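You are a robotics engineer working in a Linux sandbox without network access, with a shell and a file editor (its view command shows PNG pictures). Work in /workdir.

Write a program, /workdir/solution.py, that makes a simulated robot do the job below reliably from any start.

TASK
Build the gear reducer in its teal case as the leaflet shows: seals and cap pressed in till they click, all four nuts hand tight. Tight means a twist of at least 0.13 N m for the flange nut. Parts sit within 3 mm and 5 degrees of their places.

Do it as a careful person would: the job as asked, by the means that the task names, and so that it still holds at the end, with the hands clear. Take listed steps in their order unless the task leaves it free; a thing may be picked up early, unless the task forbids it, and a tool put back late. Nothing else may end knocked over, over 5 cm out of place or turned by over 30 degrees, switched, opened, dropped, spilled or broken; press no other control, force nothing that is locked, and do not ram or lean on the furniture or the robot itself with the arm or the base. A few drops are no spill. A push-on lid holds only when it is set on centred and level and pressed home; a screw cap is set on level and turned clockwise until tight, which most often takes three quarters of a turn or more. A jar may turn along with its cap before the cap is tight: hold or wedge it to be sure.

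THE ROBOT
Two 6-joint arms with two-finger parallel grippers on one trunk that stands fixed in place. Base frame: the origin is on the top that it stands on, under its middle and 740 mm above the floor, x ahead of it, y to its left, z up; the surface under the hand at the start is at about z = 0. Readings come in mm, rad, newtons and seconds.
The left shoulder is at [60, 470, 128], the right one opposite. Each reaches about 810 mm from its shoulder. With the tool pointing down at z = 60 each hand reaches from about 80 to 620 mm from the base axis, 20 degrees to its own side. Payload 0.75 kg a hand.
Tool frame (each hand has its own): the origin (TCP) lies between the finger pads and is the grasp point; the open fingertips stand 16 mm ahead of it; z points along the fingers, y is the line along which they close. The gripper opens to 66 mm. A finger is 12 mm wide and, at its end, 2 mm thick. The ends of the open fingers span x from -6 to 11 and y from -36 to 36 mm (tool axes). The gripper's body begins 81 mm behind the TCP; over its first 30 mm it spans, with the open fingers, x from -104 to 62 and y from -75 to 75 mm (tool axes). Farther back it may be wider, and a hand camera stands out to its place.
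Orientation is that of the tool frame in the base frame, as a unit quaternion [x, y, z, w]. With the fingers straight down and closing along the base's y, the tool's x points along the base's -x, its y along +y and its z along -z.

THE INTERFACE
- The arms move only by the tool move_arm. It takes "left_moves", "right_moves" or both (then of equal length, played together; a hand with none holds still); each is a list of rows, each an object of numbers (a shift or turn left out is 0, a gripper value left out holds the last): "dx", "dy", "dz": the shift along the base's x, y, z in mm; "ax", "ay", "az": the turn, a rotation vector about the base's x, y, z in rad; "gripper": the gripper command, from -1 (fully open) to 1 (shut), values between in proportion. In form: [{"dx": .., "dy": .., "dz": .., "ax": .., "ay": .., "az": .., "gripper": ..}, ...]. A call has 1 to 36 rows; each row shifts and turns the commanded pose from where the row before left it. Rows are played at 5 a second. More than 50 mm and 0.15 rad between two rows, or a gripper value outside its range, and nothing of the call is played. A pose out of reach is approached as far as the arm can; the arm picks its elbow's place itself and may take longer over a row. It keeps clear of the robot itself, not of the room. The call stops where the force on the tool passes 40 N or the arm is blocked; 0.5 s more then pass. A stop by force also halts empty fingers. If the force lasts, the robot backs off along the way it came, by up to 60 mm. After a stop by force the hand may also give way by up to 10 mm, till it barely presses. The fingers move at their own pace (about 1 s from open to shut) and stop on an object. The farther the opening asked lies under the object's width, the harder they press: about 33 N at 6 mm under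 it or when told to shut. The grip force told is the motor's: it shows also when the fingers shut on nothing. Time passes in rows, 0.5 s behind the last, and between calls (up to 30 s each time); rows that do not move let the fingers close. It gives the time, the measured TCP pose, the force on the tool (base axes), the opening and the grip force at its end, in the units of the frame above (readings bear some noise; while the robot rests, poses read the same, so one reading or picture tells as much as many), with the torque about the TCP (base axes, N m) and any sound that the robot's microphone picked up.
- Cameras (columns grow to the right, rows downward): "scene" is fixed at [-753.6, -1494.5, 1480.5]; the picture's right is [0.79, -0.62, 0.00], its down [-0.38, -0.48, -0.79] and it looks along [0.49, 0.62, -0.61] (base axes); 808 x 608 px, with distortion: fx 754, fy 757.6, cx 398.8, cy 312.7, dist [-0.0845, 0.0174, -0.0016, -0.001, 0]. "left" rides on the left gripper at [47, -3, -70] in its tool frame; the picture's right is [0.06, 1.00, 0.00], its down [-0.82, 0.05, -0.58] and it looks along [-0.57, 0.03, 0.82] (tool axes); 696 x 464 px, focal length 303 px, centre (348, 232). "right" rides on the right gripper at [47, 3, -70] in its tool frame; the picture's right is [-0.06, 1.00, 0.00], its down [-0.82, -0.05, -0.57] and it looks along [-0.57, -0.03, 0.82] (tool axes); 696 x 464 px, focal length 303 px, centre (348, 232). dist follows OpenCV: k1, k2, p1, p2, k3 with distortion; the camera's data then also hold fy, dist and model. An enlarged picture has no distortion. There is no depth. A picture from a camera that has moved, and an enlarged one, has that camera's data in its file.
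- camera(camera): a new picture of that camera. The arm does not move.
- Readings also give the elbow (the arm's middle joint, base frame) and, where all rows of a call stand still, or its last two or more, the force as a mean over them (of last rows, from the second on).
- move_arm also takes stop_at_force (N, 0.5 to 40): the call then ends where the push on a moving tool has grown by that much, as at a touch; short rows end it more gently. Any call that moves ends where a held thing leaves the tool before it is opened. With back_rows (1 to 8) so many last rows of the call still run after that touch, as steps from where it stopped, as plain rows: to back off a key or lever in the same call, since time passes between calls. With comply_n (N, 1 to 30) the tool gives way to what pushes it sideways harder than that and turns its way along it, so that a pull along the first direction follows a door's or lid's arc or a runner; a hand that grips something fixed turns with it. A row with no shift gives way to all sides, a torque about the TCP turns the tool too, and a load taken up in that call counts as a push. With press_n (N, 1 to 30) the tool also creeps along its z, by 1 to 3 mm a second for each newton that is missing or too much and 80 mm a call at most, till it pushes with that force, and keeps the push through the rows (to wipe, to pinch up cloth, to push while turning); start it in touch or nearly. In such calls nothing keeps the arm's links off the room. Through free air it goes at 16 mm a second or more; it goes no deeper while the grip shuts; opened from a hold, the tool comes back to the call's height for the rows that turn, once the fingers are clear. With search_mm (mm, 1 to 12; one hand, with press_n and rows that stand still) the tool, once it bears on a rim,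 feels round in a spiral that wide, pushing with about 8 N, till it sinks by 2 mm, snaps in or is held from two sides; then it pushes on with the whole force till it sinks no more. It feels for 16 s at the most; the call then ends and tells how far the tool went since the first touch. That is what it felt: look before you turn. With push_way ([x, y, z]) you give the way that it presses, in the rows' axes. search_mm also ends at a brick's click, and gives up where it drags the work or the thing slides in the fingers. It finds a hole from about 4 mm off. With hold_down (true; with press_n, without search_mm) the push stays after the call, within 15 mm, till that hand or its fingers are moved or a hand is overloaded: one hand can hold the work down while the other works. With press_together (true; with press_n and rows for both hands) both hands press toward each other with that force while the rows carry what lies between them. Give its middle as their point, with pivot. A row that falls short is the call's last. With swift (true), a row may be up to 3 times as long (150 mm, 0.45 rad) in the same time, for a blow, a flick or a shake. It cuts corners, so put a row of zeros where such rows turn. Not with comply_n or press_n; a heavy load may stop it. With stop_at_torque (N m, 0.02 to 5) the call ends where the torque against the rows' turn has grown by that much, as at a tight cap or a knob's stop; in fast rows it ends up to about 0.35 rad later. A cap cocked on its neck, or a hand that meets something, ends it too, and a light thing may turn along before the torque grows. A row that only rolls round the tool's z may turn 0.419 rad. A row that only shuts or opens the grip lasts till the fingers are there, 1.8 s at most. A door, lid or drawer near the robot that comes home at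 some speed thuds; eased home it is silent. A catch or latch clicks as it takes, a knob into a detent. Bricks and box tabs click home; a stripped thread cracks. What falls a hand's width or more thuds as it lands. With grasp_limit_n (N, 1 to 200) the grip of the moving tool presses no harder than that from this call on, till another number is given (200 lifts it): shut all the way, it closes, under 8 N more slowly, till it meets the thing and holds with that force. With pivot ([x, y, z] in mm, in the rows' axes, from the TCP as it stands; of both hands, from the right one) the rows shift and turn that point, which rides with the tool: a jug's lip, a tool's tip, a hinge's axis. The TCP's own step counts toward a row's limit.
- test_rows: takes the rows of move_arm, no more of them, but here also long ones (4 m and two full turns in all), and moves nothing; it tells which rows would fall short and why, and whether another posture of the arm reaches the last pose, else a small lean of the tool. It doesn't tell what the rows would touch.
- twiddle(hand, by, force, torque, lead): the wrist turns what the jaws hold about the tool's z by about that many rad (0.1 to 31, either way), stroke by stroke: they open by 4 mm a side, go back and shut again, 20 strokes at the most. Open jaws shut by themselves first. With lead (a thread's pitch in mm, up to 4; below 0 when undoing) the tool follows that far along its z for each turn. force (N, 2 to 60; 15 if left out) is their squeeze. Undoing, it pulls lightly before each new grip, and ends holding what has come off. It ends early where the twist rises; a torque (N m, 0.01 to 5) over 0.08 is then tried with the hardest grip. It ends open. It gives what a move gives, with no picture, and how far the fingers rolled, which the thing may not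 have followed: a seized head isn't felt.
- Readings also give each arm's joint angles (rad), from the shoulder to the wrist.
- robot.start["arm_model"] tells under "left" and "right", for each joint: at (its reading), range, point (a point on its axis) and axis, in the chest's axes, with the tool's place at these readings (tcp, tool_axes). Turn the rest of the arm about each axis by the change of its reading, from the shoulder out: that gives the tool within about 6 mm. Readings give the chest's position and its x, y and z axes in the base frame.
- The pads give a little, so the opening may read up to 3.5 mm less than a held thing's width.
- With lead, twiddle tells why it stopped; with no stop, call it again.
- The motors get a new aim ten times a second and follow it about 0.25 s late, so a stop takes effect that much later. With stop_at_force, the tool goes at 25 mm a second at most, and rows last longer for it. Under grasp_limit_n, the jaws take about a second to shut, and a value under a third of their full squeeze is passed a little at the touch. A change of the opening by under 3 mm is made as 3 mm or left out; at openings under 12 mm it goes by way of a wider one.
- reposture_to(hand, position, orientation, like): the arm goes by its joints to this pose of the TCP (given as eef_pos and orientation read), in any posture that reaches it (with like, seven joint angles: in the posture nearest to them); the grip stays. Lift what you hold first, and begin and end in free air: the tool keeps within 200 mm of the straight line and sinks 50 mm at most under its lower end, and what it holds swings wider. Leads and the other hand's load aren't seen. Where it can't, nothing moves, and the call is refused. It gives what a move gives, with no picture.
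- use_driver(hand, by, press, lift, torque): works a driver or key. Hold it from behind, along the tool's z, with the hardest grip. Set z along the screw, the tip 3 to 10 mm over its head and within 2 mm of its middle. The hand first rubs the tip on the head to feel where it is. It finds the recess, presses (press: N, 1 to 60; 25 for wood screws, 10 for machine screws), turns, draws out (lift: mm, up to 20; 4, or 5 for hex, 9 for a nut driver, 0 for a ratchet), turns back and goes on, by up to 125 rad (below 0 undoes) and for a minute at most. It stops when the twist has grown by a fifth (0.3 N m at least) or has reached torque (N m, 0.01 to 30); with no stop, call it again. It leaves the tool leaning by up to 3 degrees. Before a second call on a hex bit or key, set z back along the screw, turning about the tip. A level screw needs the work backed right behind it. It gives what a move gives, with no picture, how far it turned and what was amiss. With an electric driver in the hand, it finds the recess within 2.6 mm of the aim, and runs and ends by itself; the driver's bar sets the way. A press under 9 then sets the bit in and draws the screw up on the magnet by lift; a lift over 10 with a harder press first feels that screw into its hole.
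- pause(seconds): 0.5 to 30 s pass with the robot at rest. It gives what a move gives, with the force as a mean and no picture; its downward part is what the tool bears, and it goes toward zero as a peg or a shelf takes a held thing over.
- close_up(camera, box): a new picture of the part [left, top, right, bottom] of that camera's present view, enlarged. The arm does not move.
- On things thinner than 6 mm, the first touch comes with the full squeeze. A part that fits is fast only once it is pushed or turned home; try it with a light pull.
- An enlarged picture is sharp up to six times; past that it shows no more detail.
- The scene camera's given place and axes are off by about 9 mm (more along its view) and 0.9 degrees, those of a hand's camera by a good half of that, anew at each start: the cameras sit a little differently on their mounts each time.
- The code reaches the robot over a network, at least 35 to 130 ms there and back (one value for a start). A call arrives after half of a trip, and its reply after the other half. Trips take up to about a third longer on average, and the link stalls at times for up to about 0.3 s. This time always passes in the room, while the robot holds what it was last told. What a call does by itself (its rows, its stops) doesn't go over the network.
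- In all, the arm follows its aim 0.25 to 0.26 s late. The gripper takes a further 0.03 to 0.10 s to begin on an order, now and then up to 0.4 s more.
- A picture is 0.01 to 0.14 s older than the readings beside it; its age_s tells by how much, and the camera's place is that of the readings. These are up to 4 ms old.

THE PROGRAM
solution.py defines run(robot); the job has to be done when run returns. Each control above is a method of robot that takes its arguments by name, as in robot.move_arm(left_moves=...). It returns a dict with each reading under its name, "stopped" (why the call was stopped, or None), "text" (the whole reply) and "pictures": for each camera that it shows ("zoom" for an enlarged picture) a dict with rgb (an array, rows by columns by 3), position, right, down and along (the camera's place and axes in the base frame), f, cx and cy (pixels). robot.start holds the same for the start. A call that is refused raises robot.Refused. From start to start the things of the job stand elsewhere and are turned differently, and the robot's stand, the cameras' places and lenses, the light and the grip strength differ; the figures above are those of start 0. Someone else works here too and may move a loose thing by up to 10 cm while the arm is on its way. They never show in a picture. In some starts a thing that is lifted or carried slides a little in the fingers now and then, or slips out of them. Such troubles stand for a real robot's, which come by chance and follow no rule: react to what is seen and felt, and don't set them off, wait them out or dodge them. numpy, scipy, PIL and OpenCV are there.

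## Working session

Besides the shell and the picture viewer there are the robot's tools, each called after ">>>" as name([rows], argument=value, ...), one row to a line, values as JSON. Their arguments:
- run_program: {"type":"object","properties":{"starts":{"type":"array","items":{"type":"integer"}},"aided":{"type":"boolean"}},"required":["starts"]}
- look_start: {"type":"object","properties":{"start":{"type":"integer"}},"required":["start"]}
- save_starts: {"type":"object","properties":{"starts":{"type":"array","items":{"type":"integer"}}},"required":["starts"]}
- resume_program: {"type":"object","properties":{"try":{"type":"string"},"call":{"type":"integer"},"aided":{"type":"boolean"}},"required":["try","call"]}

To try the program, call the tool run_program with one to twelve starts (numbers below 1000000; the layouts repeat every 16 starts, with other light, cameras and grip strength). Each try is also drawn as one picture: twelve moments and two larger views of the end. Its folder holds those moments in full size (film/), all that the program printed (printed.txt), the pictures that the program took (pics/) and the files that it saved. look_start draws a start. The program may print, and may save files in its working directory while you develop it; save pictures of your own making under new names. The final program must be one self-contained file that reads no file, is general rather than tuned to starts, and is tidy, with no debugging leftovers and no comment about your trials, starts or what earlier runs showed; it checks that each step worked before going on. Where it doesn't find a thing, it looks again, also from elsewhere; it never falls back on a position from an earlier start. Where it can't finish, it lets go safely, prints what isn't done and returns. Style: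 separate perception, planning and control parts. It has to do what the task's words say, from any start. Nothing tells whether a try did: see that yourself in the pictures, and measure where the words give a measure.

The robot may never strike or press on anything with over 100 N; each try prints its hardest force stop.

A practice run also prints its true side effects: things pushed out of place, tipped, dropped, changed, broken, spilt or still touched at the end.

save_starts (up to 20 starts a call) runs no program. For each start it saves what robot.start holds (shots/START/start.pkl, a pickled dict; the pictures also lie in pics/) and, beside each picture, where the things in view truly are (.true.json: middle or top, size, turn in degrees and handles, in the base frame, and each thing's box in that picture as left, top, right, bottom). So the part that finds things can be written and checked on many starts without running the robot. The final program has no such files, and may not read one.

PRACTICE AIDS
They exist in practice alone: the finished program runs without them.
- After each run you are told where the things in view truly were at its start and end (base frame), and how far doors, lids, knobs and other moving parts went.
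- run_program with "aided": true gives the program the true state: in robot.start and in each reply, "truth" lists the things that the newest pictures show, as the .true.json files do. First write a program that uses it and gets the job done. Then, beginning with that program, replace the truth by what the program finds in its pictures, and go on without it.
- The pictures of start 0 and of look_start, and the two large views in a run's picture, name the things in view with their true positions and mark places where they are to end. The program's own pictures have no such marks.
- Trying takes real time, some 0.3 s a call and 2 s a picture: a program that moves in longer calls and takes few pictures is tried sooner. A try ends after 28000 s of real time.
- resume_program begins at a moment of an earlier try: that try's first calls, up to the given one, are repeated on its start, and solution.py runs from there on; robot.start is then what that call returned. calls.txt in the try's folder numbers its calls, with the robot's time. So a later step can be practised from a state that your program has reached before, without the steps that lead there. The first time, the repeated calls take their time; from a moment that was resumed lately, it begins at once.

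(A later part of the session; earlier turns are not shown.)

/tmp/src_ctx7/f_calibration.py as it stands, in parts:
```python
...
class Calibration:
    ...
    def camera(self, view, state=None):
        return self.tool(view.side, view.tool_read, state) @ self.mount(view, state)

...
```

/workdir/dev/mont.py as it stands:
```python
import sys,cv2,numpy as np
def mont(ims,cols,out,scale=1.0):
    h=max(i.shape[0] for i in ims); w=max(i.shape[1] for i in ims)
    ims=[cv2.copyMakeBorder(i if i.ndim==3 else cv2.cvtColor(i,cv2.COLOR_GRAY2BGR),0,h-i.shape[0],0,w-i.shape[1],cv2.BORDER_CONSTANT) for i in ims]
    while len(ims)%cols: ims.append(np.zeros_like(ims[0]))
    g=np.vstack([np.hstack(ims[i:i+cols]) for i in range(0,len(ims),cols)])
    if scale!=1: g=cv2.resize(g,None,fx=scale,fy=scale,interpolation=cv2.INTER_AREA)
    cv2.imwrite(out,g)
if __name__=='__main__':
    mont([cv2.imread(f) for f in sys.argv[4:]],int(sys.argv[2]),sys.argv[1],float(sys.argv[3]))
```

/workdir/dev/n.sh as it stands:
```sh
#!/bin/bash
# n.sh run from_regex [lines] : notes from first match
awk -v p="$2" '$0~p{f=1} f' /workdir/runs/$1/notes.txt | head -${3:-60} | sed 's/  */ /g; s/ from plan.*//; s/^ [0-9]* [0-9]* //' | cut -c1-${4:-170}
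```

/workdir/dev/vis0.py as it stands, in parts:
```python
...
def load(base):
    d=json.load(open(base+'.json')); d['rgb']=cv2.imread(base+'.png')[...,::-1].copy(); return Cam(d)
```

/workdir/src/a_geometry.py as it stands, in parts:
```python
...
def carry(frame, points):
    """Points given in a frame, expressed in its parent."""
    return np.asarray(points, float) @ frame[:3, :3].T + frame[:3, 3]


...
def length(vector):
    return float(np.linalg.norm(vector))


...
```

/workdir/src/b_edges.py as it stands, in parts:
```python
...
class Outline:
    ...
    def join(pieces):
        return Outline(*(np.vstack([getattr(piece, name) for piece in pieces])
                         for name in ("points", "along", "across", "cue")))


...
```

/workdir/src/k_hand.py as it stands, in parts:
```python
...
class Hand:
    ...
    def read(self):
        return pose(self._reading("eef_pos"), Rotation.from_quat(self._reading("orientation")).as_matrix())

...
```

View /workdir/pics/a.png

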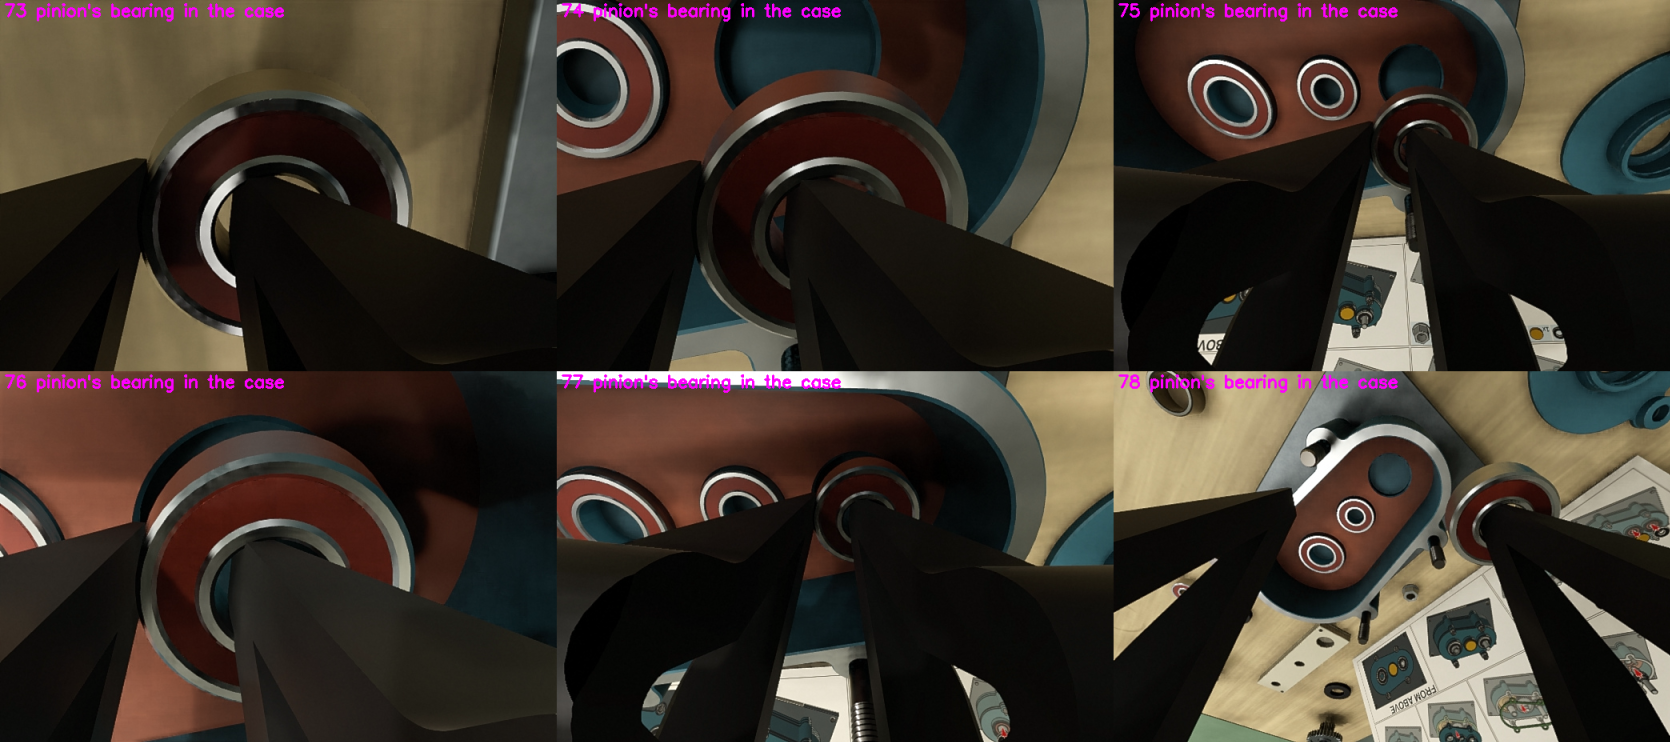

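```bash
cd /workdir; for d in runs/043_start* runs/045_start*; do awk -v d=$d '/PLAN/{w=($0~/PLAN small (bearing|seal).*(left|right) 6 /)} w&&/PLAN/{print d, $0} w&&/at grasp|gripped|ENTERED/{print "    ",$0} w&&/in hand/{l=$0} w&&/ENTERED/{print "    ",l} w&&/INSPECT/{print "    ",$0; w=0}' $d/notes.txt; done | sed 's/  */ /g; s/ [0-9]* [0-9]* c[0-9]* p[0-9]*//; s/runs.//' | sed 's/in hand [^[]*\[[^]]*\]/in hand/' | cut -c1-110 | paste -s -d' ' | sed 's/ 04[35]_/\n04_/g' | sed 's/  */ /g' | cut -c1-330
```

```text
043_start16 PLAN small bearing [126.35 -61.95 -0.82] left 6 [ 0. 0. 280. 340.] 28 True at grasp [-1.15 0.67 0.22 -0.62 -0.01 0.1 ] gripped 11.5 12.917151540799107 ENTERED 6.9 0 in hand [-0.8 0.7 0.78 -0.24 -1.57 0. ] INSPECT small bearing 0.85 128 [-1.2 1.02 0.81 9.87 11.48 -0.01]
04_start18 PLAN small bearing [ 138.57 -188.99 -0.98] right 6 [ 8. 0. 70. 30.] 25 True
04_start18 PLAN small bearing [ 100.8 -122.38 -1.06] right 6 [ 8. 0. 80. 30.] 25 True at grasp [ 0.8 0.09 -0.29 0.04 -0.1 0.3 ] gripped 12.1 12.917151540799107 ENTERED 6.9 0 in hand [-0.72 0.01 -0.23 -0.26 -1.77 0.46] INSPECT small bearing 0.9 135 [-0.03 0.27 -1.51 -0.43 0.25 0. ]
04_start19 PLAN small bearing [ 114.92 -113.93 -1.14] left 6 [ 0. 0. 220. 340.] 24 True at grasp [-0.3 -0.13 0.28 -0.11 0.1 0.22] gripped 12.0 12.917151540799107 ENTERED 6.9 0 in hand [-1.51 0.58 0.07 -0.18 -2.85 0.4 ] INSPECT small bearing 0.84 112 [-3.59 0.46 2.96 5.42 17.78 0.08]
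04_start19 PLAN small bearing [404.98 37.43 19.96] left 6 [ 16. 0. 220. 20.] 6 True at grasp [-0.4 0.19 0.66 0.2 -0.03 0.03] gripped 12.0 12.917151540799107 ENTERED 6.9 0 in hand [-0.47 -0.34 0.19 0.49 -2.55 -0.15] INSPECT small bearing 0.71 106 [ 0.32 -0.16 -0.6 -0.43 1.54 -0. ]
04_start19 PLAN small bearing [515.83 4.26 -0.7 ] right 6 [24. 0. 70. 70.] -2 False
04_start20 PLAN small bearing [249.64 -60.57 -1.15] left 6 [ 0. 0. 260. 340.] 26 True at grasp [-1.38 0.77 -0.71 -0.26 -0.34 -0.23] gripped 11.9 12.917151540799107 ENTERED 6.9 0 in hand [-0.77 0.41 -0.56 -0.18 -0.4 -0.24] INSPECT small bearing 0.81 103 [-1.63 1.25 0.5 10.24 12.48 -0.01]
04_start22 PLAN small bearing [ 90.41 -18.84 -1. ] left 6 [ 0. 0. 310. 350.] 27 True at grasp [-0.02 -0.33 0.87 -0.47 0.41 -0.04] gripped 11.9 12.917151540799107 ENTERED 6.9 0 in hand [-0.9 0.76 0.71 -0.48 -2.26 0.18] INSPECT small bearing 0.84 126 [-3.17 0.06 1.32 4.15 16.56 0.03]
04_start22 PLAN small bearing [361.14 40.19 18.32] left 6 [ 12. 0. 300. 20.] 10 True at grasp [-0.42 0.19 -0.3 -0.42 -0.4 0.09] gripped 12.1 12.917151540799107 ENTERED 6.9 0 in hand [-0.28 -0.06 -1.82 0.13 -2.98 -0.12] INSPECT small bearing 0.67 101 [ 0.05 -0.29 -1.29 -0.62 1.7 0. ]
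04_start25 PLAN small bearing [150. -20. 0.] left 6 [ 0. 0. 260. 350.] 29 True at grasp [-0.39 0.56 -1.55 -0.16 0.17 0.18] gripped 11.9 12.917151540799107 ENTERED 6.9 0 in hand [-0.83 -0.06 -0.14 -0.4 -1.47 0.14] INSPECT small bearing 0.67 100 [ 0.23 -0.48 -2.56 0.64 1.9 0. ]
04_start28 PLAN small bearing [ 231.94 -108.72 -0.8 ] left 6 [ 8. 0. 270. 20.] 21 True at grasp [-0.56 0.21 1.28 -0.13 -0.03 -0.45] gripped 12.0 12.917151540799107 ENTERED 6.9 0 in hand [-1.11 0.05 -0.22 -0.12 -4.5 -0.39] INSPECT small bearing 0.73 109 [ 0.26 -0.2 -0.8 -0.55 1.61 0. ]
04_start29 PLAN small bearing [ 87.54 -60.6 -0.97] left 6 [ 0. 0. 280. 350.] 29 True at grasp [ 0.09 -0.73 1.08 -0.58 -0.11 -0.03] gripped 11.5 12.917151540799107 ENTERED 6.9 0 in hand [-1.1 0.61 1.78 -0.3 -1.34 0.16] INSPECT small bearing 0.81 122 [-2.71 0.04 1.19 4.76 15.74 0.04]
04_start29 PLAN small bearing [352.49 31.67 18.19] left 6 [ 12. 0. 270. 20.] 10 True at grasp [-0.42 -0.2 0.16 -0.47 -0.25 -0. ] gripped 12.0 12.917151540799107 ENTERED 6.9 0 in hand [-0.71 0.32 -1.02 -0.65 -3.53 0.21] INSPECT small bearing 0.71 107 [ 0.19 -0.25 -1.12 -0.65 2.89 0. ]
04_start32 PLAN small bearing [128.05 -63.08 -0.78] left 6 [ 0. 0. 280. 340.] 28 True
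04_start32 PLAN small bearing [ 315.21 -498.63 -0.82] right 6 [ 8. 0. 350. 30.] 21 True at grasp [-0.26 0.18 0.2 0.16 0.3 0.05] gripped 11.9 12.917151540799107 ENTERED 0 in hand [-1.34 0.17 0.9 -0.22 -3.48 0.02] INSPECT small bearing 0.89 134 [ 0.01 0.22 -1.06 -0.75 0.45 -0. ]
04_start33 PLAN small bearing [238.44 11.39 -0.65] left 6 [ 0. 0. 290. 340.] 26 True at grasp [-0.48 -2.02 1.41 -0.23 0.04 0.14] gripped 11.6 12.917151540799107 ENTERED 0 in hand [-0.97 0.51 2.73 -0.37 -1.18 0.56] INSPECT small bearing 0.77 116 [ 0.6 -1.11 -2.5 -2.27 0.81 0. ]
04_start39 PLAN small bearing [ 282.81 -423.35 -0.82] right 6 [ 8. 0. 10. 30.] 21 True at grasp [ 0.3 0.03 -0.43 0.05 0.29 0.09] gripped 11.7 12.917151540799107 ENTERED 0 in hand [-0.28 0.06 -1.05 -0.32 -1.87 -0.2 ] INSPECT small bearing 0.91 137 [-0.15 0.21 -0.95 -0.66 0.41 -0. ]
04_start43 PLAN small bearing [ 268.47 -131.31 -0.74] right 6 [ 8. 0. 60. 30.] 21 True at grasp [-0.15 1.75 -0.04 0.05 0.08 -0.01] gripped 11.8 12.917151540799107 ENTERED 0 in hand [-0.35 -0.09 -0.52 -0.19 -0.8 0.34] INSPECT small bearing 0.77 115 [-2.67 -1.27 3.65 -8.65 14.92 -0.02]
04_start44 PLAN small bearing [ 231.21 -108.6 -0.87] left 6 [ 8. 0. 270. 20.] 21 True at grasp [ 0.46 0.07 -0.77 -0.07 -0.31 -0.22] gripped 12.2 12.917151540799107 ENTERED 0 in hand [-1.04 0.11 -1.01 0.12 -1.74 -0.13] INSPECT small bearing 0.75 113 [ 0.18 -1.33 -1.95 -3.01 2.62 -0. ]
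04_start46 PLAN small bearing [ 274.83 -287.51 -0.52] right 6 [ 4. 0. 40. 20.] 25 True at grasp [ 0.18 -0.1 -0.55 -0.24 0.26 0.28] gripped 11.8 12.917151540799107 ENTERED 0 in hand [-0.91 -0.02 -0.64 -0.02 -2.67 0.35] INSPECT small bearing 0.84 126 [-0.11 0.34 -1.28 -0.5 0.2 -0. ]
04_start47 PLAN small bearing [240. -50. 0.] left 6 [ 0. 0. 220. 350.] 29 True at grasp [-0.68 0.38 -2.26 0.05 0.07 0.01] gripped 11.9 12.917151540799107 ENTERED 0 in hand [-1.06 0.31 -1.24 -0.2 -1.65 0.41] INSPECT small bearing 0.21 32 [ 0.05 -0.18 10.19 -18.18 -10.36 -0.02]
04_start47 PLAN small bearing [240. -50. 0.] left 6 [ 0. 0. 240. 350.] 29 True at grasp [-0.01 -0.24 -0.29 -0.24 0.25 0.19] gripped 12.3 12.917151540799107 ENTERED 0 in hand [-1.62 -0.08 -1.85 -0.07 -2.02 0.42] INSPECT small bearing 0.21 31 [ 0.36 0.18 9.55 -15.18 -13. 0.02]
04_start47 PLAN small bearing [475.06 188.74 -0.93] left 6 [ 0. 0. 270. 350.] 28 True at grasp [-2.81 2.5 -2.59 0.28 0.28 -0.14] gripped 12.5 12.917151540799107 ENTERED 0 in hand [-1.37 -0.23 -2.64 -0.59 -2.3 -0.04] INSPECT small bearing 0.21 32 [ 0.74 0.33 10.55 -15.26 -16. 0.04]
04_start47 PLAN small bearing [460.76 163.88 -1.23] left 6 [ 0. 0. 220. 350.] 26 True at grasp [-0.96 0.26 -1.03 -0.6 -0.58 0.16] gripped 11.9 12.917151540799107 ENTERED 0 in hand [-1.25 0.04 -0.81 0.89 -1.77 0.45] INSPECT small bearing 0.21 32 [ 0.81 0.21 10.45 -15.87 -15.73 0.05]
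04_start47 PLAN small bearing [397.66 171. 0. ] left 6 [ 0. 0. 260. 350.] 27 True INSPECT small bearing 0.19 29 [ 0.35 -0.21 9.62 -18.71 -14.59 -0.01]
04_start47 PLAN small bearing [398.01 168.17 -0.06] left 6 [ 0. 0. 260. 350.] 25 True INSPECT small bearing 0.21 32 [ 0.42 -0.27 9.82 -18.84 -14.41 -0. ]
04_start47 PLAN small bearing [397.27 170.67 0.01] left 6 [ 0. 0. 260. 350.] 27 True INSPECT small bearing 0.19 28 [-1.29 1.32 7.2 -3.28 -1.53 -0. ]
04_start47 PLAN small bearing [396.63 170.18 -0.15] left 6 [ 0. 0. 260. 350.] 27 True
```

```bash
cd /workdir; grep -n "TROUBLE\|>>\|CHECKPOINT\|CRASH\|STALLED\|WEDGED" runs/045_start46/notes.txt | sed 's/  */ /g' | cut -c1-220 | head -70; tail -25 runs/045_start46/notes.txt | cut -c1-200
```

```text
14: 211 76 c80 p44 CHECKPOINT large bearing in the case 80
34: 312 141 c108 p53 CHECKPOINT layshaft's bearing in the case 108
52: 367 172 c133 p62 CHECKPOINT pinion's bearing in the case 133
71: 438 212 c160 p71 CHECKPOINT hollow shaft 160
91: 495 244 c189 p80 CHECKPOINT wheel 189
101: 539 273 c211 p86 >> stopped in row 5 (right hand): the arm was blocked; the commanded pose is now the measured one 
102: 543 275 c212 p86 >> stopped in row 9 (right hand): the arm was blocked; the commanded pose is now the measured one 
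103: 549 279 c213 p86 >> stopped in row 17 (right hand): the arm was blocked; the commanded pose is now the measured one 
105: 557 284 c216 p87 >> stopped in row 4 (right hand): the arm was blocked; the commanded pose is now the measured one 
111: 583 297 c224 p89 TROUBLE Trouble('the right arm was stopped on its way')
121: 625 322 c242 p95 >> stopped in row 5 (right hand): the arm was blocked; the commanded pose is now the measured one 
122: 631 324 c243 p95 >> stopped in row 9 (right hand): the arm was blocked; the commanded pose is now the measured one 
123: 637 328 c244 p95 >> stopped in row 14 (right hand): the arm was blocked; the commanded pose is now the measured one 
125: 647 332 c247 p96 >> stopped in row 3 (right hand): the arm was blocked; the commanded pose is now the measured one 
126: 651 334 c248 p96 >> stopped in row 7 (right hand): the arm was blocked; the commanded pose is now the measured one 
132: 687 353 c257 p98 TROUBLE Trouble('the right arm was stopped on its way')
142: 734 383 c279 p104 >> stopped in row 5 (right hand): the arm was blocked; the commanded pose is now the measured one 
143: 737 385 c280 p104 >> stopped in row 8 (right hand): the arm was blocked; the commanded pose is now the measured one 
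169: 857 442 c311 p113 CHECKPOINT sleeve 311
189: 923 479 c341 p122 CHECKPOINT layshaft 341
213: 994 522 c375 p132 CHECKPOINT input pinion 375
233:1057 558 c407 p141 CHECKPOINT gasket 407
306:1181 643 c482 p163 CHECKPOINT cover 482
328:1243 680 c512 p172 CHECKPOINT large bearing in the cover 512
354:1352 733 c557 p184 CHECKPOINT layshaft's bearing in the cover 557
381:1429 783 c600 p196 CHECKPOINT pinion's bearing in the cover 600
401:1502 821 c629 p205 CHECKPOINT small seal 629
424:1641 879 c673 p215 >> None heard: snap
426:1653 882 c675 p215 CHECKPOINT cap 675
455:1789 925 c714 p228 >> None heard: snap
457:1792 927 c715 p228 CHECKPOINT large seal 715
459:1795 931 c716 p228 >> None right hand out of reach, approached as far as the arm can: row 13 (row 13: the arm would meet the robot's body; short by 12.0 mm and 0.0 rad)
461:1798 932 c719 p229 >> None right hand out of reach, approached as far as the arm can: row 2 (row 2: the arm would meet the robot's body; short by 6.0 mm and 0.0 rad)
463:1800 934 c722 p230 >> None right hand out of reach, approached as far as the arm can: row 1 (row 1: the arm would meet the robot's body; short by 8.0 mm and 0.0 rad)
464:1801 935 c723 p230 >> None right hand out of reach, approached as far as the arm can: row 1 (row 1: the arm would meet the robot's body; short by 8.0 mm and 0.0 rad)
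465:1801 936 c724 p230 >> None right hand out of reach, approached as far as the arm can: row 1 (row 1: the arm would meet the robot's body; short by 8.0 mm and 0.0 rad)
466:1802 937 c725 p230 >> None right hand out of reach, approached as far as the arm can: row 1 (row 1: the arm would meet the robot's body; short by 8.0 mm and 0.0 rad)
467:1803 938 c726 p230 >> None right hand out of reach, approached as far as the arm can: row 1 (row 1: the arm would meet the robot's body; short by 3.0 mm and 0.0 rad)
468:1804 938 c727 p230 >> None right hand out of reach, approached as far as the arm can: row 1 (row 1: the arm would meet the robot's body; short by 4.0 mm and 0.0 rad)
469:1804 939 c728 p230 >> None right hand out of reach, approached as far as the arm can: row 1 (row 1: the arm would meet the robot's body; short by 4.0 mm and 0.0 rad)
470:1805 940 c729 p230 >> None right hand out of reach, approached as far as the arm can: row 1 (row 1: the arm would meet the robot's body; short by 4.0 mm and 0.0 rad)
471:1806 941 c730 p230 >> None right hand out of reach, approached as far as the arm can: row 1 (row 1: the arm would meet the robot's body; short by 4.0 mm and 0.0 rad)
472:1806 941 c730 p230 STALLED [ -1.09 -22.86 59.67 0.47 0.06 -0.18]
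474:1813 946 c735 p231 >> None right hand out of reach, approached as far as the arm can: row 1 (row 1: the arm would meet the robot's body; short by 5.0 mm and 0.0 rad)
475:1813 946 c736 p231 >> None right hand out of reach, approached as far as the arm can: row 1 (row 1: the arm would meet the robot's body; short by 6.0 mm and 0.0 rad)
476:1814 947 c737 p231 >> None right hand out of reach, approached as far as the arm can: row 1 (row 1: the arm would meet the robot's body; short by 5.0 mm and 0.0 rad)
477:1821 955 c742 p231 STALLED [ -0.11 -14.26 93.34 -0.51 0.16 -0.82]
479:1836 972 c750 p232 >> None right hand out of reach, approached as far as the arm can: row 10 (row 10: the arm is stretched; short by 8.0 mm and 0.0 rad)
480:1837 973 c751 p232 >> None right hand out of reach, approached as far as the arm can: row 1 (row 1: the arm is stretched; short by 3.0 mm and 0.0 rad)
481:1841 978 c755 p232 STALLED [ 15.83 391.94 8.21 -1.75 -1.33 0.95]
482:1843 979 c756 p232 >> None right hand out of reach, approached as far as the arm can: row 3 (row 3: the arm is stretched; short by 11.0 mm and 0.0 rad)
484:1844 980 c758 p233 TROUBLE Missing('the large seal is not where it was')
485:1845 981 c759 p233 >> None right hand out of reach, approached as far as the arm can: row 1 (row 1: the arm is stretched; short by 32.0 mm and 0.07 rad)
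486:1859 991 c771 p241 >> None right hand out of reach, approached as far as the arm can: row 4 (row 4: joint 6 at its end (1 is at the shoulder); short by 33.0 mm and 0.035 rad)
487:1862 992 c774 p243 >> None right hand out of reach, approached as far as the arm can: row 1 (row 1: joint 6 at its end (1 is at the shoulder); short by 34.0 mm and 0.07 rad)
488:1865 994 c777 p245 >> None right hand out of reach, approached as far as the arm can: row 6 (row 6: joint 5 at its end (1 is at the shoulder); short by 35.0 mm and 0.087 rad)
489:1870 996 c781 p247 >> None right hand out of reach, approached as far as the arm can: row 2 (row 2: joint 5 at its end (1 is at the shoulder); short by 11.0 mm and 0.017 rad)
490:1873 998 c784 p249 >> None right hand out of reach, approached as far as the arm can: row 5 (row 5: joint 5 at its end (1 is at the shoulder); short by 4.0 mm and 0.017 rad)
493:1906 1021 c801 p259 >> None right hand out of reach, approached as far as the arm can: row 1 (row 1: joint 5 at its end (1 is at the shoulder); short by 11.0 mm and 0.105 rad)
494:1907 1023 c802 p259 >> None right hand out of reach, approached as far as the arm can: row 4 (row 4: joint 6 at its end (1 is at the shoulder); short by 8.0 mm and 0.017 rad)
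496:1908 1024 c804 p260 TROUBLE Missing('the large seal is not where it was')
497:1911 1029 c805 p260 >> None right hand out of reach, approached as far as the arm can: row 19 (row 19: the arm is stretched; short by 8.0 mm and 0.017 rad)
498:1913 1030 c808 p262 >> None right hand out of reach, approached as far as the arm can: row 1 (row 1: the arm is stretched; short by 10.0 mm and 0.087 rad)
499:1916 1032 c811 p264 >> None right hand out of reach, approached as far as the arm can: row 7 (row 7: the arm is stretched; short by 7.0 mm and 0.035 rad)
500:1918 1034 c814 p266 >> None right hand out of reach, approached as far as the arm can: row 4 (row 4: the arm is stretched; short by 37.0 mm and 0.087 rad)
501:1920 1035 c817 p268 >> None right hand out of reach, approached as far as the arm can: row 1 (row 1: the arm is stretched; short by 34.0 mm and 0.035 rad)
502:1922 1036 c820 p270 >> None right hand out of reach, approached as far as the arm can: row 1 (row 1: the arm is stretched; short by 41.0 mm and 0.052 rad)
503:1924 1037 c823 p272 >> None right hand out of reach, approached as far as the arm can: row 1 (row 1: the arm is stretched; short by 39.0 mm and 0.105 rad)
504:1927 1038 c827 p274 >> None right hand out of reach, approached as far as the arm can: row 1 (row 1: the arm is stretched; short by 30.0 mm and 0.017 rad)
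505:1929 1039 c830 p276 >> None right hand out of reach, approached as far as the arm can: row 1 (row 1: the arm is stretched; short by 44.0 mm and 0.105 rad)
  File "solution.py", line 2641, in build
    self.do(self.todo[0])
    ~~~~~~~^^^^^^^^^^^^^^
  File "solution.py", line 2622, in do
    home, seen = self._secure(step, placed, clicks)
                 ~~~~~~~~~~~~^^^^^^^^^^^^^^^^^^^^^^
  File "solution.py", line 2597, in _secure
    seen = inspect(self.cell, self.bench, item, step.seat.entry)
  File "solution.py", line 2304, in inspect
    fit = measure_on_case(view, item.part, bench.uncovered(item), offset @ item.pose, highest)
  File "solution.py", line 1185, in measure_on_case
    for guess, doubt in guesses():
                        ~~~~~~~^^
  File "solution.py", line 1181, in guesses
    yield from ((frame, 1.5) for frame in leaning_poses(view, part, shape, seat, 8))
                                          ~~~~~~~~~~~~~^^^^^^^^^^^^^^^^^^^^^^^^^^^^
  File "solution.py", line 1173, in leaning_poses
    scores = edge_score(view, outline, pixels, normals, 0.8 * view.f / view.depth(seat[:3, 3]))
  File "solution.py", line 925, in edge_score
    smooth = cv2.GaussianBlur(view.cues, (0, 0), 0.6 * gap)
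cv2.error: OpenCV(4.12.0) /io/opencv/modules/imgproc/src/smooth.dispatch.cpp:293: error: (-215:Assertion failed) ksize.width > 0 && ksize.width % 2 == 1 && ksize.height > 0 && ksize.height % 2 == 1 in


2160 1238 c1028 p339   >> None right hand out of reach, approached as far as the arm can: row 1 (row 1: joint 5 at its end (1 is at the shoulder); short by 34.0 mm and 0.087 rad)
2161 1240 c1029 p339   >> None right hand out of reach, approached as far as the arm can: row 5 (row 5: the arm is stretched; short by 20.0 mm and 0.14 rad)
```

```bash
cd /workdir; grep -n "" runs/045_start47/calls.txt | sed -n '194,200p' | cut -c1-200; cp solution.py /tmp/solution_045.py; cat > solution.py <<'EOF'
import numpy as np
def run(robot):
    def tell(tag):
        r = robot.camera(camera="left")
        print(tag, r['left_eef_pos'], r['left_gripper_width'], r['left_wrist_force'], [(t['centre'], t['tilt'], t['foot_top_z']) for t in r['truth'] if t['name'] == 'small ball bearing' and t['centre'][1] > 60])
    def move(*rows): robot.move_arm(left_moves=list(rows) + [{"dz": 0.0}] * 2)
    g = lambda w: {"gripper": 1 - 2 * w / 66}
    tell('held')
    move(g(16.9)); tell('open')
    robot.pause(seconds=5); tell('waited')
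    move(*[{"dz": 3.0}] * 4); tell('up')
    move(*[{"dz": -3.0}] * 4); tell('down')
    move(g(21)); tell('open21')
    move(*[{"dz": 3.0}] * 4); tell('up')
    move(*[{"dz": 5.0}] * 4); tell('up')
EOF
```

```text
194:194 300.2 s move_arm
195:195 301.6 s move_arm
196:196 303.2 s move_arm
197:197 304.1 s move_arm
198:198 306.8 s move_arm
199:199 309.1 s move_arm
200:200 310.5 s move_arm
```

>>> resume_program(try="045_start47", call=196, aided=true)

```text
start 47: the program crashed; ended at 303 s after 1 calls; force stops 0; side effects: red top in is still touched; picture: runs/046_start47/film.png
truly, at the start (base frame, mm): small ball bearing middle [183.0, -83.0, 6.0], turned -151.0 degrees; small ball bearing middle [267.0, -201.0, 6.0], turned -72.0 degrees; large ball bearing middle [62.0, -137.0, 6.0], turned 52.0 degrees; small ball bearing middle [363.0, -268.0, 6.0], turned -11.0 degrees; small ball bearing middle [258.0, -408.0, 6.0], turned -158.0 degrees; large ball bearing middle [188.0, -284.0, 6.0], turned -82.0 degrees; hollow output shaft middle [356.0, -378.0, 44.0], turned 175.0 degrees; input pinion shaft middle [182.0, -196.0, 52.0], turned 4.0 degrees; layshaft gear middle [608.0, -395.0, 34.0], turned 37.0 degrees; bronze output wheel middle [232.0, 208.0, 13.0], turned -163.0 degrees; spacer sleeve middle [197.0, 20.0, 8.0], turned 23.0 degrees; green gasket middle [251.0, 395.0, 11.0], turned -91.0 degrees; gear case cover middle [421.0, 305.0, 12.0], turned -90.0 degrees; small oil seal middle [330.0, -201.0, 4.0], turned 76.0 degrees; blind cap middle [111.0, -27.0, 4.0], turned -43.0 degrees; large oil seal middle [552.0, -280.0, 4.0], turned -162.0 degrees
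truly, at the end (base frame, mm): small ball bearing middle [360.0, 38.0, 23.0], turned -89.0 degrees; small ball bearing middle [267.0, -201.0, 6.0], turned -72.0 degrees; large ball bearing middle [62.0, -137.0, 6.0], turned 52.0 degrees; small ball bearing middle [360.0, 86.0, 30.0], turned 120.0 degrees; small ball bearing middle [258.0, -408.0, 6.0], turned -158.0 degrees; large ball bearing middle [360.0, -20.0, 23.0], turned -135.0 degrees; hollow output shaft middle [356.0, -378.0, 44.0], turned 175.0 degrees; input pinion shaft middle [182.0, -196.0, 52.0], turned 4.0 degrees; layshaft gear middle [608.0, -395.0, 34.0], turned 37.0 degrees; bronze output wheel middle [232.0, 208.0, 13.0], turned -163.0 degrees; spacer sleeve middle [197.0, 20.0, 8.0], turned 23.0 degrees; green gasket middle [251.0, 395.0, 11.0], turned -91.0 degrees; gear case cover middle [421.0, 305.0, 12.0], turned -90.0 degrees; small oil seal middle [330.0, -201.0, 4.0], turned 76.0 degrees; blind cap middle [111.0, -27.0, 4.0], turned -43.0 degrees; large oil seal middle [552.0, -280.0, 4.0], turned -162.0 degrees
Traceback (most recent call last):
  File "solution.py", line 8, in run
    tell('held')
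    ~~~~^^^^^^^^
  File "solution.py", line 5, in tell
    print(tag, r['left_eef_pos'], r['left_gripper_width'], r['left_wrist_force'], [(t['centre'], t['tilt'], t['foot_top_z']) for t in r['truth'] if t['name'] == 'small ball bearing' and t['centre'][1] > 60])
               ~^^^^^^^^^^^^^^^^
KeyError: 'left_eef_pos'
```

```bash
cd /workdir; cat dev/lib.py | head -40; cat > dev/t_zerr.py <<'EOF'
# true vs estimated pose of the held part at each in-hand picture
exec(open('/workdir/dev/lib.py').read())
import re,collections
for d in sys.argv[1:]:
    K={}; side=None
    for l in open(f'/workdir/runs/{d}/notes.txt'):
        m=re.search(r'PLAN ([a-z ]+) \[.*?\] (left|right) (\S+)',l)
        if m: part,side,toll=m.groups()
        m=re.search(r' p(\d+) in hand ([0-9.]+) \d+ \[.*\] \[(.*)\]',l)
        if m: K[int(m.group(1))]=(part,side,toll,np.array(m.group(3).split(),float))
    best={}
    with open(f'/workdir/runs/{d}/fits.pkl','rb') as f:
        while True:
            try: n,name,matched,share,ps,_=pickle.load(f)
            except EOFError: break
            if n in K and (n not in best or matched>best[n][0]): best[n]=(matched,ps)
    rows=collections.defaultdict(list)
    with open(f'/workdir/runs/{d}/views.pkl','rb') as f:
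        while True:
            try: e=pickle.load(f)
            except EOFError: break
            if e['n'] in best and e['truth']:
                ps=best[e['n']][1]; part=K[e['n']][0]
                P=[p for p in globals().values() if isinstance(p,Part) and p.name==part][0]
                mid=carry(ps,P.height/2*Z)
                t=min(e['truth'],key=lambda t:length(np.array(t['centre'])-mid))
                if length(np.array(t['centre'])-mid)<14: rows[(e['tag'],K[e['n']][1])].append(round(mid[2]-t['centre'][2],1))
    print(d,' '.join(f"{k[0][:5]}{k[1][0].upper()}:{v[-1]}" for k,v in rows.items()))
EOF
python dev/t_zerr.py 045_start47 045_start32 045_start33 045_start39 045_start43 045_start44 045_start46
```

```text
import sys,pickle,time,glob,json; sys.path.insert(0,'/workdir/dev')
for f in sorted(glob.glob('/workdir/src/*.py')): exec(compile(open(f).read(),f,'exec'))
from mont import mont
np.set_printoptions(precision=2,suppress=True,linewidth=200)
def draw(v,shape,F,col=(0,255,255),im=None,k=1):
    if im is None: im=cv2.resize(v.rgb[...,::-1],None,fx=k,fy=k,interpolation=cv2.INTER_CUBIC)
    for u in v.project(seen_outline(v,shape,F).points): cv2.circle(im,tuple((((u+.5)*k-.5)*16).astype(int)),14,col,-1,cv2.LINE_AA,4)
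    return im
def oldview(e):
    h=e['hand']; r=e['r']
    return View(e['pic'],h,pose(r[h+'_eef_pos'],Rotation.from_quat(r[h+'_orientation']).as_matrix()),r[h+'_gripper_width'])
def deg(d): return np.r_[d[:3],np.degrees(d[3:])]
def note(*a): print(*a)
def load_views(d,sel=None):
    out=[]
    with open(f'/workdir/runs/{d}/views.pkl','rb') as f:
        while True:
            try: e=pickle.load(f)
            except EOFError: break
            if sel and not sel(e): continue
            R=e['read']; v=View(dict(rgb=cv2.imdecode(e['jpg'],1),f=e['f'],cx=e['centre'][0],cy=e['centre'][1],position=R[:3,3],right=R[:3,0],down=R[:3,1],along=R[:3,2]),e['side'],e['tool_read'],e['opening'])
            v.pose,v.tool,v.e=e['pose'],e['tool'],e
            for c in finger_hulls(v.opening): v.hide(carry(v.tool,c),int(v.f/60))
            out.append(v)
    return out
def load_cal(d):
    s=pickle.load(open('/workdir/shots/0/start.pkl','rb'))
    C=Calibration({h:Kinematics(s['arm_model'][h],np.array([0,0,128.])) for h in SIDES}); C.state,C.covariance,C.rough_case=pickle.load(open(f'/workdir/runs/{d}/cal.pkl','rb')); return C
def label(im,t):
    im=np.ascontiguousarray(im); cv2.putText(im,str(t),(5,20),0,.7,(255,0,255),2); return im
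NAMES={'small ball bearing':SMALL_BEARING,'large ball bearing':LARGE_BEARING,'small oil seal':SMALL_SEAL,'large oil seal':LARGE_SEAL,'blind cap':CAP,'spacer sleeve':SLEEVE,'hollow output shaft':HOLLOW_SHAFT,'input pinion shaft':PINION,'layshaft gear':LAYSHAFT,'bronze output wheel':WHEEL,'green gasket':GASKET,'gear case cover':COVER,'flange nut':NUT}
def true_items(d):
    L=[]
    for (n,c),t in pickle.load(open(f'/workdir/runs/{d}/truth.pkl','rb')).items():
        p=NAMES.get(n)
        if p is None or any(i.part is p and length(i.t['centre'][:2]-np.array(c[:2]))<20 for i in L): continue
        F=pose([c[0],c[1],t['foot_top_z'][0]],turn(Z*rad(t['yaw']+(90 if p in (GASKET,COVER) else -90))))
        L.append(Item(p,F@pose([0,12*(p in (GASKET,COVER)),0]))); L[-1].t=t
    return L
def sweep_views(d):
045_start47 largeR:-1.3 layshL:-2.3 pinioR:-1.7 pinioL:-2.1
045_start32 largeR:-0.6 layshR:-2.3 pinioR:-1.4 holloR:0.5 wheelR:2.0 sleevL:0.3 layshR:-1.8 inputR:0.1 gaskeL:0.1 coverL:-1.4 largeR:-0.9 layshR:-1.3 pinioR:-0.9 smallL:-2.0 capR:0.8 largeR:-2.7 nut 3L:0.1
045_start33 largeR:-2.0 layshR:-1.8 pinioL:-2.2 holloR:-0.3 wheelR:0.5 sleevR:-0.8 layshR:-1.9 inputR:-0.7 gaskeL:-0.8 coverL:-1.4 largeR:-1.6 layshR:-2.3 pinioL:-0.8 smallR:-1.9 capR:-0.6 largeR:-3.5
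045_start39 largeR:-1.7 layshR:-2.6 pinioR:-1.0 holloR:0.3 wheelL:1.3 sleevL:-0.9 sleevR:-0.6 layshR:-1.8 inputR:-0.4 gaskeL:-0.3 coverL:-2.4 largeR:-1.1 layshR:-2.4 pinioR:-1.4 smallR:-2.0 capR:-0.3 largeR:-2.8
045_start43 largeR:-0.9 layshR:-2.6 pinioR:-1.0 holloR:1.0 wheelL:1.1 sleevR:-0.2 layshR:-1.0 inputR:-0.3 coverL:-1.3 largeR:-1.3 layshR:-2.2 pinioR:-0.9 smallL:-1.6 capR:0.3 largeR:-2.2
045_start44 largeR:-1.8 layshR:-3.2 pinioL:-0.7 holloR:0.1 wheelL:1.8 sleevR:-1.2 layshR:-2.7 inputR:-1.0 gaskeL:0.5 coverL:-0.7 largeR:-1.0 layshR:-2.6 pinioR:-1.4 smallR:-1.7 capR:-0.8 largeR:-3.0
045_start46 largeR:-1.0 layshR:-1.1 pinioR:-2.3 holloR:-0.0 wheelR:1.0 sleevR:-0.4 layshR:-2.1 inputR:-1.1 gaskeL:-0.4 coverL:-1.1 largeR:-1.0 layshR:-2.6 pinioR:-1.5 smallR:-1.8 capR:0.3
```

```bash
cd /workdir; cat > solution.py <<'EOF'
import numpy as np
def run(robot):
    S = {'r': robot.start}
    def tell(tag):
        r = S['r']; c = robot.camera(camera="left")
        print(tag, r['left_eef_pos'], r['left_gripper_width'], r['left_wrist_force'], [(t['centre'], t['tilt'], t['foot_top_z']) for t in c['truth'] if t['name'] == 'small ball bearing' and t['centre'][1] > 60])
    def move(*rows): S['r'] = robot.move_arm(left_moves=list(rows) + [{"dz": 0.0}] * 2)
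    g = lambda w: {"gripper": 1 - 2 * w / 66}
    tell('held')
    move(g(16.9)); tell('open')
    robot.pause(seconds=5); tell('waited')
    move(*[{"dz": -2.0}] * 3); tell('down')
    move(*[{"dz": 3.0}] * 7); tell('up')
    move(*[{"dz": -3.0}] * 7); tell('down')
    move(g(22)); tell('open22')
    move(*[{"dz": 3.0}] * 4); tell('up')
    move(*[{"dz": 5.0}] * 4); tell('up')
EOF
```

```text
(no output)
```

>>> resume_program(try="045_start47", call=196, aided=true)

```text
start 47: the program ran to its end; ended at 323 s after 17 calls; force stops 0; side effects: none; picture: runs/047_start47/film.png
truly, at the start (base frame, mm): small ball bearing middle [183.0, -83.0, 6.0], turned -151.0 degrees; small ball bearing middle [267.0, -201.0, 6.0], turned -72.0 degrees; large ball bearing middle [62.0, -137.0, 6.0], turned 52.0 degrees; small ball bearing middle [363.0, -268.0, 6.0], turned -11.0 degrees; small ball bearing middle [258.0, -408.0, 6.0], turned -158.0 degrees; large ball bearing middle [188.0, -284.0, 6.0], turned -82.0 degrees; hollow output shaft middle [356.0, -378.0, 44.0], turned 175.0 degrees; input pinion shaft middle [182.0, -196.0, 52.0], turned 4.0 degrees; layshaft gear middle [608.0, -395.0, 34.0], turned 37.0 degrees; bronze output wheel middle [232.0, 208.0, 13.0], turned -163.0 degrees; spacer sleeve middle [197.0, 20.0, 8.0], turned 23.0 degrees; green gasket middle [251.0, 395.0, 11.0], turned -91.0 degrees; gear case cover middle [421.0, 305.0, 12.0], turned -90.0 degrees; small oil seal middle [330.0, -201.0, 4.0], turned 76.0 degrees; blind cap middle [111.0, -27.0, 4.0], turned -43.0 degrees; large oil seal middle [552.0, -280.0, 4.0], turned -162.0 degrees
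truly, at the end (base frame, mm): small ball bearing middle [360.0, 38.0, 23.0], turned -89.0 degrees; small ball bearing middle [267.0, -201.0, 6.0], turned -72.0 degrees; large ball bearing middle [62.0, -137.0, 6.0], turned 52.0 degrees; small ball bearing middle [360.0, 86.0, 23.0], turned 121.0 degrees; small ball bearing middle [258.0, -408.0, 6.0], turned -158.0 degrees; large ball bearing middle [360.0, -20.0, 23.0], turned -135.0 degrees; hollow output shaft middle [356.0, -378.0, 44.0], turned 175.0 degrees; input pinion shaft middle [182.0, -196.0, 52.0], turned 4.0 degrees; layshaft gear middle [608.0, -395.0, 34.0], turned 37.0 degrees; bronze output wheel middle [232.0, 208.0, 13.0], turned -163.0 degrees; spacer sleeve middle [197.0, 20.0, 8.0], turned 23.0 degrees; green gasket middle [251.0, 395.0, 11.0], turned -91.0 degrees; gear case cover middle [421.0, 305.0, 12.0], turned -90.0 degrees; small oil seal middle [330.0, -201.0, 4.0], turned 76.0 degrees; blind cap middle [111.0, -27.0, 4.0], turned -43.0 degrees; large oil seal middle [552.0, -280.0, 4.0], turned -162.0 degrees
held [359.8, 73.3, 45.0] 11.9 [-2.7, 3.4, 0.0] [([360.0, 86.0, 30.0], 3, [24.0, 37.0])]
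open [360.2, 73.2, 45.1] 16.7 [-2.7, 3.2, -0.3] [([360.0, 88.0, 30.0], 3, [24.0, 37.0])]
waited [360.2, 73.2, 45.1] 16.7 [-2.7, 3.2, -0.3] [([361.0, 88.0, 30.0], 4, [23.0, 37.0])]
down [361.0, 72.1, 44.2] 16.7 [-1.1, -1.0, 2.7] [([361.0, 87.0, 29.0], 3, [22.0, 36.0])]
up [359.2, 74.3, 50.1] 16.7 [-1.4, 1.0, -1.5] [([359.0, 89.0, 35.0], 5, [28.0, 43.0])]
down [361.9, 70.7, 44.9] 16.9 [-2.1, 1.4, 6.4] [([362.0, 85.0, 30.0], 3, [23.0, 36.0])]
open22 [361.5, 71.0, 45.3] 22.0 [-3.0, 3.0, -0.6] [([362.0, 86.0, 27.0], 11, [17.0, 37.0])]
up [360.8, 73.2, 44.4] 22.0 [1.0, -0.7, -0.4] [([362.0, 86.0, 27.0], 10, [18.0, 37.0])]
up [359.3, 75.3, 53.2] 22.0 [-0.7, 0.7, -1.0] [([360.0, 86.0, 23.0], 0, [17.0, 28.0])]
```

```bash
cd /workdir; cp /tmp/solution_045.py solution.py; dev/n.sh 045_start44 "CHECKPOINT layshaft's bearing in the cover" 26 200; echo; dev/n.sh 045_start46 "CHECKPOINT wheel" 52 170; echo; dev/n.sh 045_start46 "CHECKPOINT large seal" 2; echo;  dev/n.sh 045_start43 "CHECKPOINT cap" 75 150 | grep -v " go \|in hand"
```

```text
1187 594 c445 p154 CHECKPOINT layshaft's bearing in the cover 445
1187 594 c445 p154 PLAN small bearing [ 421.06 -484.18 -1.06] right 0.0 [ 8. 0. 0. 50.] 35 True
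1195 599 c448 p155 sight small bearing 0.85 [-0.23 -0.09 0.86 -0.02 -0.06 -0.01]
1198 602 c451 p156 sight small bearing 0.87 [ 0.13 0.11 0.53 -0.01 -0.04 -0. ]
1201 605 c453 p156 at grasp [-1.2 0.18 -1.12 0.43 0.01 0.16]
1202 606 c454 p156 gripped 33.8 35.0
1206 607 c456 p157 in hand 0.84 108 [-1.26 0.03 0.07 -0.21 -1.06 0.1 ] [-2.2 -0.01 -0.95 0.23 -1.31 -0.03]
1210 610 c457 p157 >> stopped in row 9 (right hand): the held thing left the tool; the commanded pose is now the measured one heard: thud
1213 613 c459 p157 TROUBLE Missing('the right hand has lost its part')
1266 644 c499 p183 STOCK [('cap', [430.0, -361.0, 0.0], [0.95, 0.75]), ('small bearing', [236.0, -461.0, -1.0], [0.99, 0.94]), ('small bearing', [416.0, -399.0, -1.0], [0.94, 0.92]), ('large seal', [3
1267 644 c499 p183 PLAN small bearing [ 235.8 -461.39 -0.99] right 0.0 [ 8. 0. 0. 50.] 35 True
1275 654 c503 p184 sight small bearing 0.89 [-0.35 0.3 1.75 0.02 -0.08 -0.01]
1278 657 c506 p185 sight small bearing 0.89 [-0.29 -0.34 0.37 -0.01 -0.05 -0.01]
1281 660 c508 p185 at grasp [-0.7 -0.21 0.22 -0.05 0.12 0.01]
1282 661 c509 p185 gripped 33.5 35.0
1286 662 c511 p186 in hand 0.91 115 [-0.92 -0.06 0.24 -0.01 -0.92 0.01] [-1.57 -0.05 0.24 -0.06 -1.04 0.03]
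1294 667 c513 p187 in hand 0.78 101 [ 0.14 -0.08 0.73 0.08 -0.48 -0.02] [-1.42 -0.13 0.97 0.02 -1.51 0.01]
1295 667 c514 p188 case seen 0.68 299 [ 0.25 -0.45 -1.72 -0.09 0.02 0.14]
1297 669 c515 p188 go 33.0 [0. 0.] [ 1.26 -0.57 33.24 0.1 -0.08 -0.24] [-5.4 -6.3 -2.5]
1298 669 c516 p189 in hand 0.77 99 [-0.17 0.3 0.14 -0.06 -0.33 -0.04] [-1.6 0.17 1.12 -0.04 -1.84 -0.03]
1300 669 c517 p190 case seen 0.67 314 [ 0.01 -0.57 -1.73 -0.11 0.14 0.1 ]
1302 671 c518 p190 go 26.0 [0. 0.] [-0.18 0.46 24.8 0.14 -0.12 0.19] [1.9 1.9 1.4]
1304 672 c519 p190 go 21.0 [0. 0.] [-0.15 0.87 19.59 0.19 -0.23 0.32] [2.1 2.4 1.8]
1307 675 c521 p190 low 13.5 [0. 0.] [-0.36 -1.22 13.95 -0.32 0.3 0.01] [1.4 2.5 0.7] -1.1
1307 675 c521 p190 ENTERED 0
1316 680 c526 p191 case seen 0.75 690 [ 0.09 -0.27 -1.68 -0.11 0.08 0.2 ]

c189 p80 CHECKPOINT wheel 189
c191 p81 key 0.076 262.5
c193 p82 key 0.369 76.7
c195 p83 key 0.28 75.8
c195 p83 PLAN wheel [201.54 141.04 0.28] right 0.0 [ 16. 0. 280. 280.] 24 True
c198 p84 sight wheel 0.7 [ 0.5 0.53 -0.02 -0.01 -0.01 -1.09]
c201 p85 sight wheel 0.7 [-0.12 -0.94 0.37 -0.11 -0.11 -0.06]
c207 p85 at grasp [-0.54 0.71 1.19 -0.13 0.34 0.26]
c208 p85 gripped 38.5 38.4
c210 p86 in hand 0.72 203 [-0.36 0.55 0.29 0.28 -0.39 0.18] [ 1.32 0.48 0.41 0.59 -0.22 0.27]
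c211 p86 >> stopped in row 5 (right hand): the arm was blocked; the commanded pose is now the measured one 
c212 p86 >> stopped in row 9 (right hand): the arm was blocked; the commanded pose is now the measured one 
c213 p86 >> stopped in row 17 (right hand): the arm was blocked; the commanded pose is now the measured one 
c215 p87 in hand 0.67 189 [ 0.21 -0.03 0.27 0.15 0.18 0.04] [ 1.53 0.45 0.68 0.74 -0.04 0.31]
c216 p87 >> stopped in row 4 (right hand): the arm was blocked; the commanded pose is now the measured one 
c218 p88 in hand 0.68 192 [-0.04 -0.16 -0.08 -0.06 -0.23 -0.11] [ 1.49 0.28 0.61 0.69 -0.27 0.2 ]
c219 p88 go 16.0 [0. 0.] [-0.78 -3.22 10.56 -0.61 0.02 -0.02] [-0.1 -2.8 -3.8]
c220 p89 in hand 0.7 199 [-0.06 -0.03 0.25 0.1 0.22 0.1 ] [ 1.43 0.26 0.86 0.79 -0.05 0.3 ]
c221 p89 go 9.0 [0. 0.] [-0.23 -0.93 9.78 -0.19 0.31 -0.17] [-1.4 -2.1 -3. ]
c222 p89 low 0.0 [0. 0.] [ 0.12 2.67 -0.48 0.75 -0.03 -0.04] [2.1 1.1 8.5] 11.2
c224 p89 TROUBLE Trouble('the right arm was stopped on its way')
c226 p90 key 0.073 260.1
c228 p91 key 0.36 75.3
c230 p92 key 0.302 76.0
c230 p92 PLAN wheel [201.92 140.63 0.63] right 0.0 [ 16. 0. 280. 280.] 24 True
c233 p93 sight wheel 0.73 [-0.04 1.84 0.3 -0.07 -0.1 0.22]
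c236 p94 sight wheel 0.72 [ 0.06 0.02 -0.14 -0.08 -0.11 -0.12]
c238 p94 at grasp [-0.43 -0.54 -0.76 -0.29 0.39 -0.03]
c239 p94 gripped 38.5 38.4
c241 p95 in hand 0.7 198 [0.41 0.71 0.5 0.09 0.02 0.12] [-1.71 0.64 -2.4 0.33 -0.06 0. ]
c242 p95 >> stopped in row 5 (right hand): the arm was blocked; the commanded pose is now the measured one 
c243 p95 >> stopped in row 9 (right hand): the arm was blocked; the commanded pose is now the measured one 
c244 p95 >> stopped in row 14 (right hand): the arm was blocked; the commanded pose is now the measured one 
c246 p96 in hand 0.66 194 [-0.85 -0.02 0.46 0.02 -1.83 0.07] [-2.55 0.62 -1.94 0.34 -1.89 0.08]
c247 p96 >> stopped in row 3 (right hand): the arm was blocked; the commanded pose is now the measured one 
c248 p96 >> stopped in row 7 (right hand): the arm was blocked; the commanded pose is now the measured one 
c251 p97 in hand 0.68 199 [-0.32 -0.29 0.1 -0. -0.45 -0.02] [-2.87 0.33 -1.84 0.34 -2.34 0.06]
c252 p97 go 16.0 [0. 0.] [ 0.54 -2.64 9.54 -0.46 0.1 0.14] [ 0.3 -2.5 -3.4]
c253 p98 in hand 0.7 206 [ 0.54 0.19 -0.09 0.09 0.41 0.13] [-2.34 0.52 -1.93 0.43 -1.94 0.19]
c254 p98 go 9.0 [0. 0.] [-1.11 -0.9 6.68 -0.29 0.25 0.2 ] [ 0.2 2.6 -3.2]
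c255 p98 low 0.0 [0. 0.] [-0.74 0.68 -0.93 0.15 0.06 0.11] [1.4 2.8 5.1] 6.9
c257 p98 TROUBLE Trouble('the right arm was stopped on its way')
c259 p99 key 0.072 -83.7
c261 p100 key 0.377 76.3
c263 p101 key 0.277 76.0
c263 p101 PLAN wheel [201.94 142.48 0.79] right 0.0 [ 16. 0. 280. 280.] 24 True
c266 p102 sight wheel 0.68 [-0.03 1.03 0.13 -0.07 -0.06 0.44]
c269 p103 sight wheel 0.72 [ 0.04 0.17 -0.1 -0.03 -0.02 -0.1 ]
c275 p103 at grasp [ 0.45 -0.84 1.14 -0.64 -0.16 0.26]
c276 p103 gripped 38.5 38.4
c278 p104 in hand 0.72 213 [ 0.36 0.56 0.13 -0.03 -0.21 0.17] [-0.75 0.6 1.5 -0.08 -0.95 0.45]
c279 p104 >> stopped in row 5 (right hand): the arm was blocked; the commanded pose is now the measured one 

1792 927 c715 p228 CHECKPOINT large seal 715
1793 927 c715 p228 PLAN large seal [ 61.25 -332.46 -0.42] right 0.0 [-12. 0. 90. 10.] 28 True

1777 810 c622 p200 CHECKPOINT cap 622
1777 810 c622 p200 PLAN cap [ 153.39 -183.2 0.08] right 0.0 [ 8. 0. 70. 50.] 31 True
1784 818 c626 p201 sight cap 0.81 [-0.17 -0.07 -0.28 -0.01 -0. -0. ]
1786 820 c629 p202 sight cap 0.84 [-0.07 -0.26 -0.05 -0.01 0.01 -0. ]
1788 823 c631 p202 at grasp [ 0.78 -0.38 -0.61 -0.1 -0.29 -0.13]
1789 824 c632 p202 gripped 36.6 38
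1796 830 c637 p205 case seen 0.65 379 [ 0.71 -0.69 -1.09 -0.07 0.05 -0.02]
1799 832 c640 p207 case seen 0.55 283 [ 0.23 -0.83 -1.16 -0.1 0.06 0.02]
1827 836 c644 p208 centre 0 1.172274229686357 6.13163640387792
1859 839 c647 p209 centre 1 0.46671651884486265 6.631755256816007
1884 842 c650 p210 centre 2 0.7662241604520659 6.001227076120784
1907 845 c653 p211 centre 3 0.5991093011879048 7.29390680670042
1935 848 c656 p212 centre 4 1.4591104881293953 5.967110394932078
1966 851 c659 p213 centre 5 1.057414135804022 5.6706460250483275
1992 854 c662 p214 centre 6 1.2415898250537416 5.872410143662194
2042 857 c665 p215 centre 7 1.8434783345016585 5.994257301465851
2074 860 c668 p216 centre 8 0.8528678663816295 6.017125851699134
2104 863 c671 p217 centre 9 0.37976790886653955 6.014769208548046
2140 866 c674 p218 centre 10 0.8620668725574954 6.199219746132499
2167 869 c677 p219 centre 11 0.6108955907990993 6.333828824216269
2194 872 c680 p220 centre 12 0.5093147158186532 6.062324407484056
2219 875 c683 p221 centre 13 0.27575231442957504 6.117486620654759
2241 886 c691 p224 low 0.0 [0. 0.] [-0.89 0.67 1.19 0.43 0.12 -0.12] [0.6 0.4 0.9] -0.8
```

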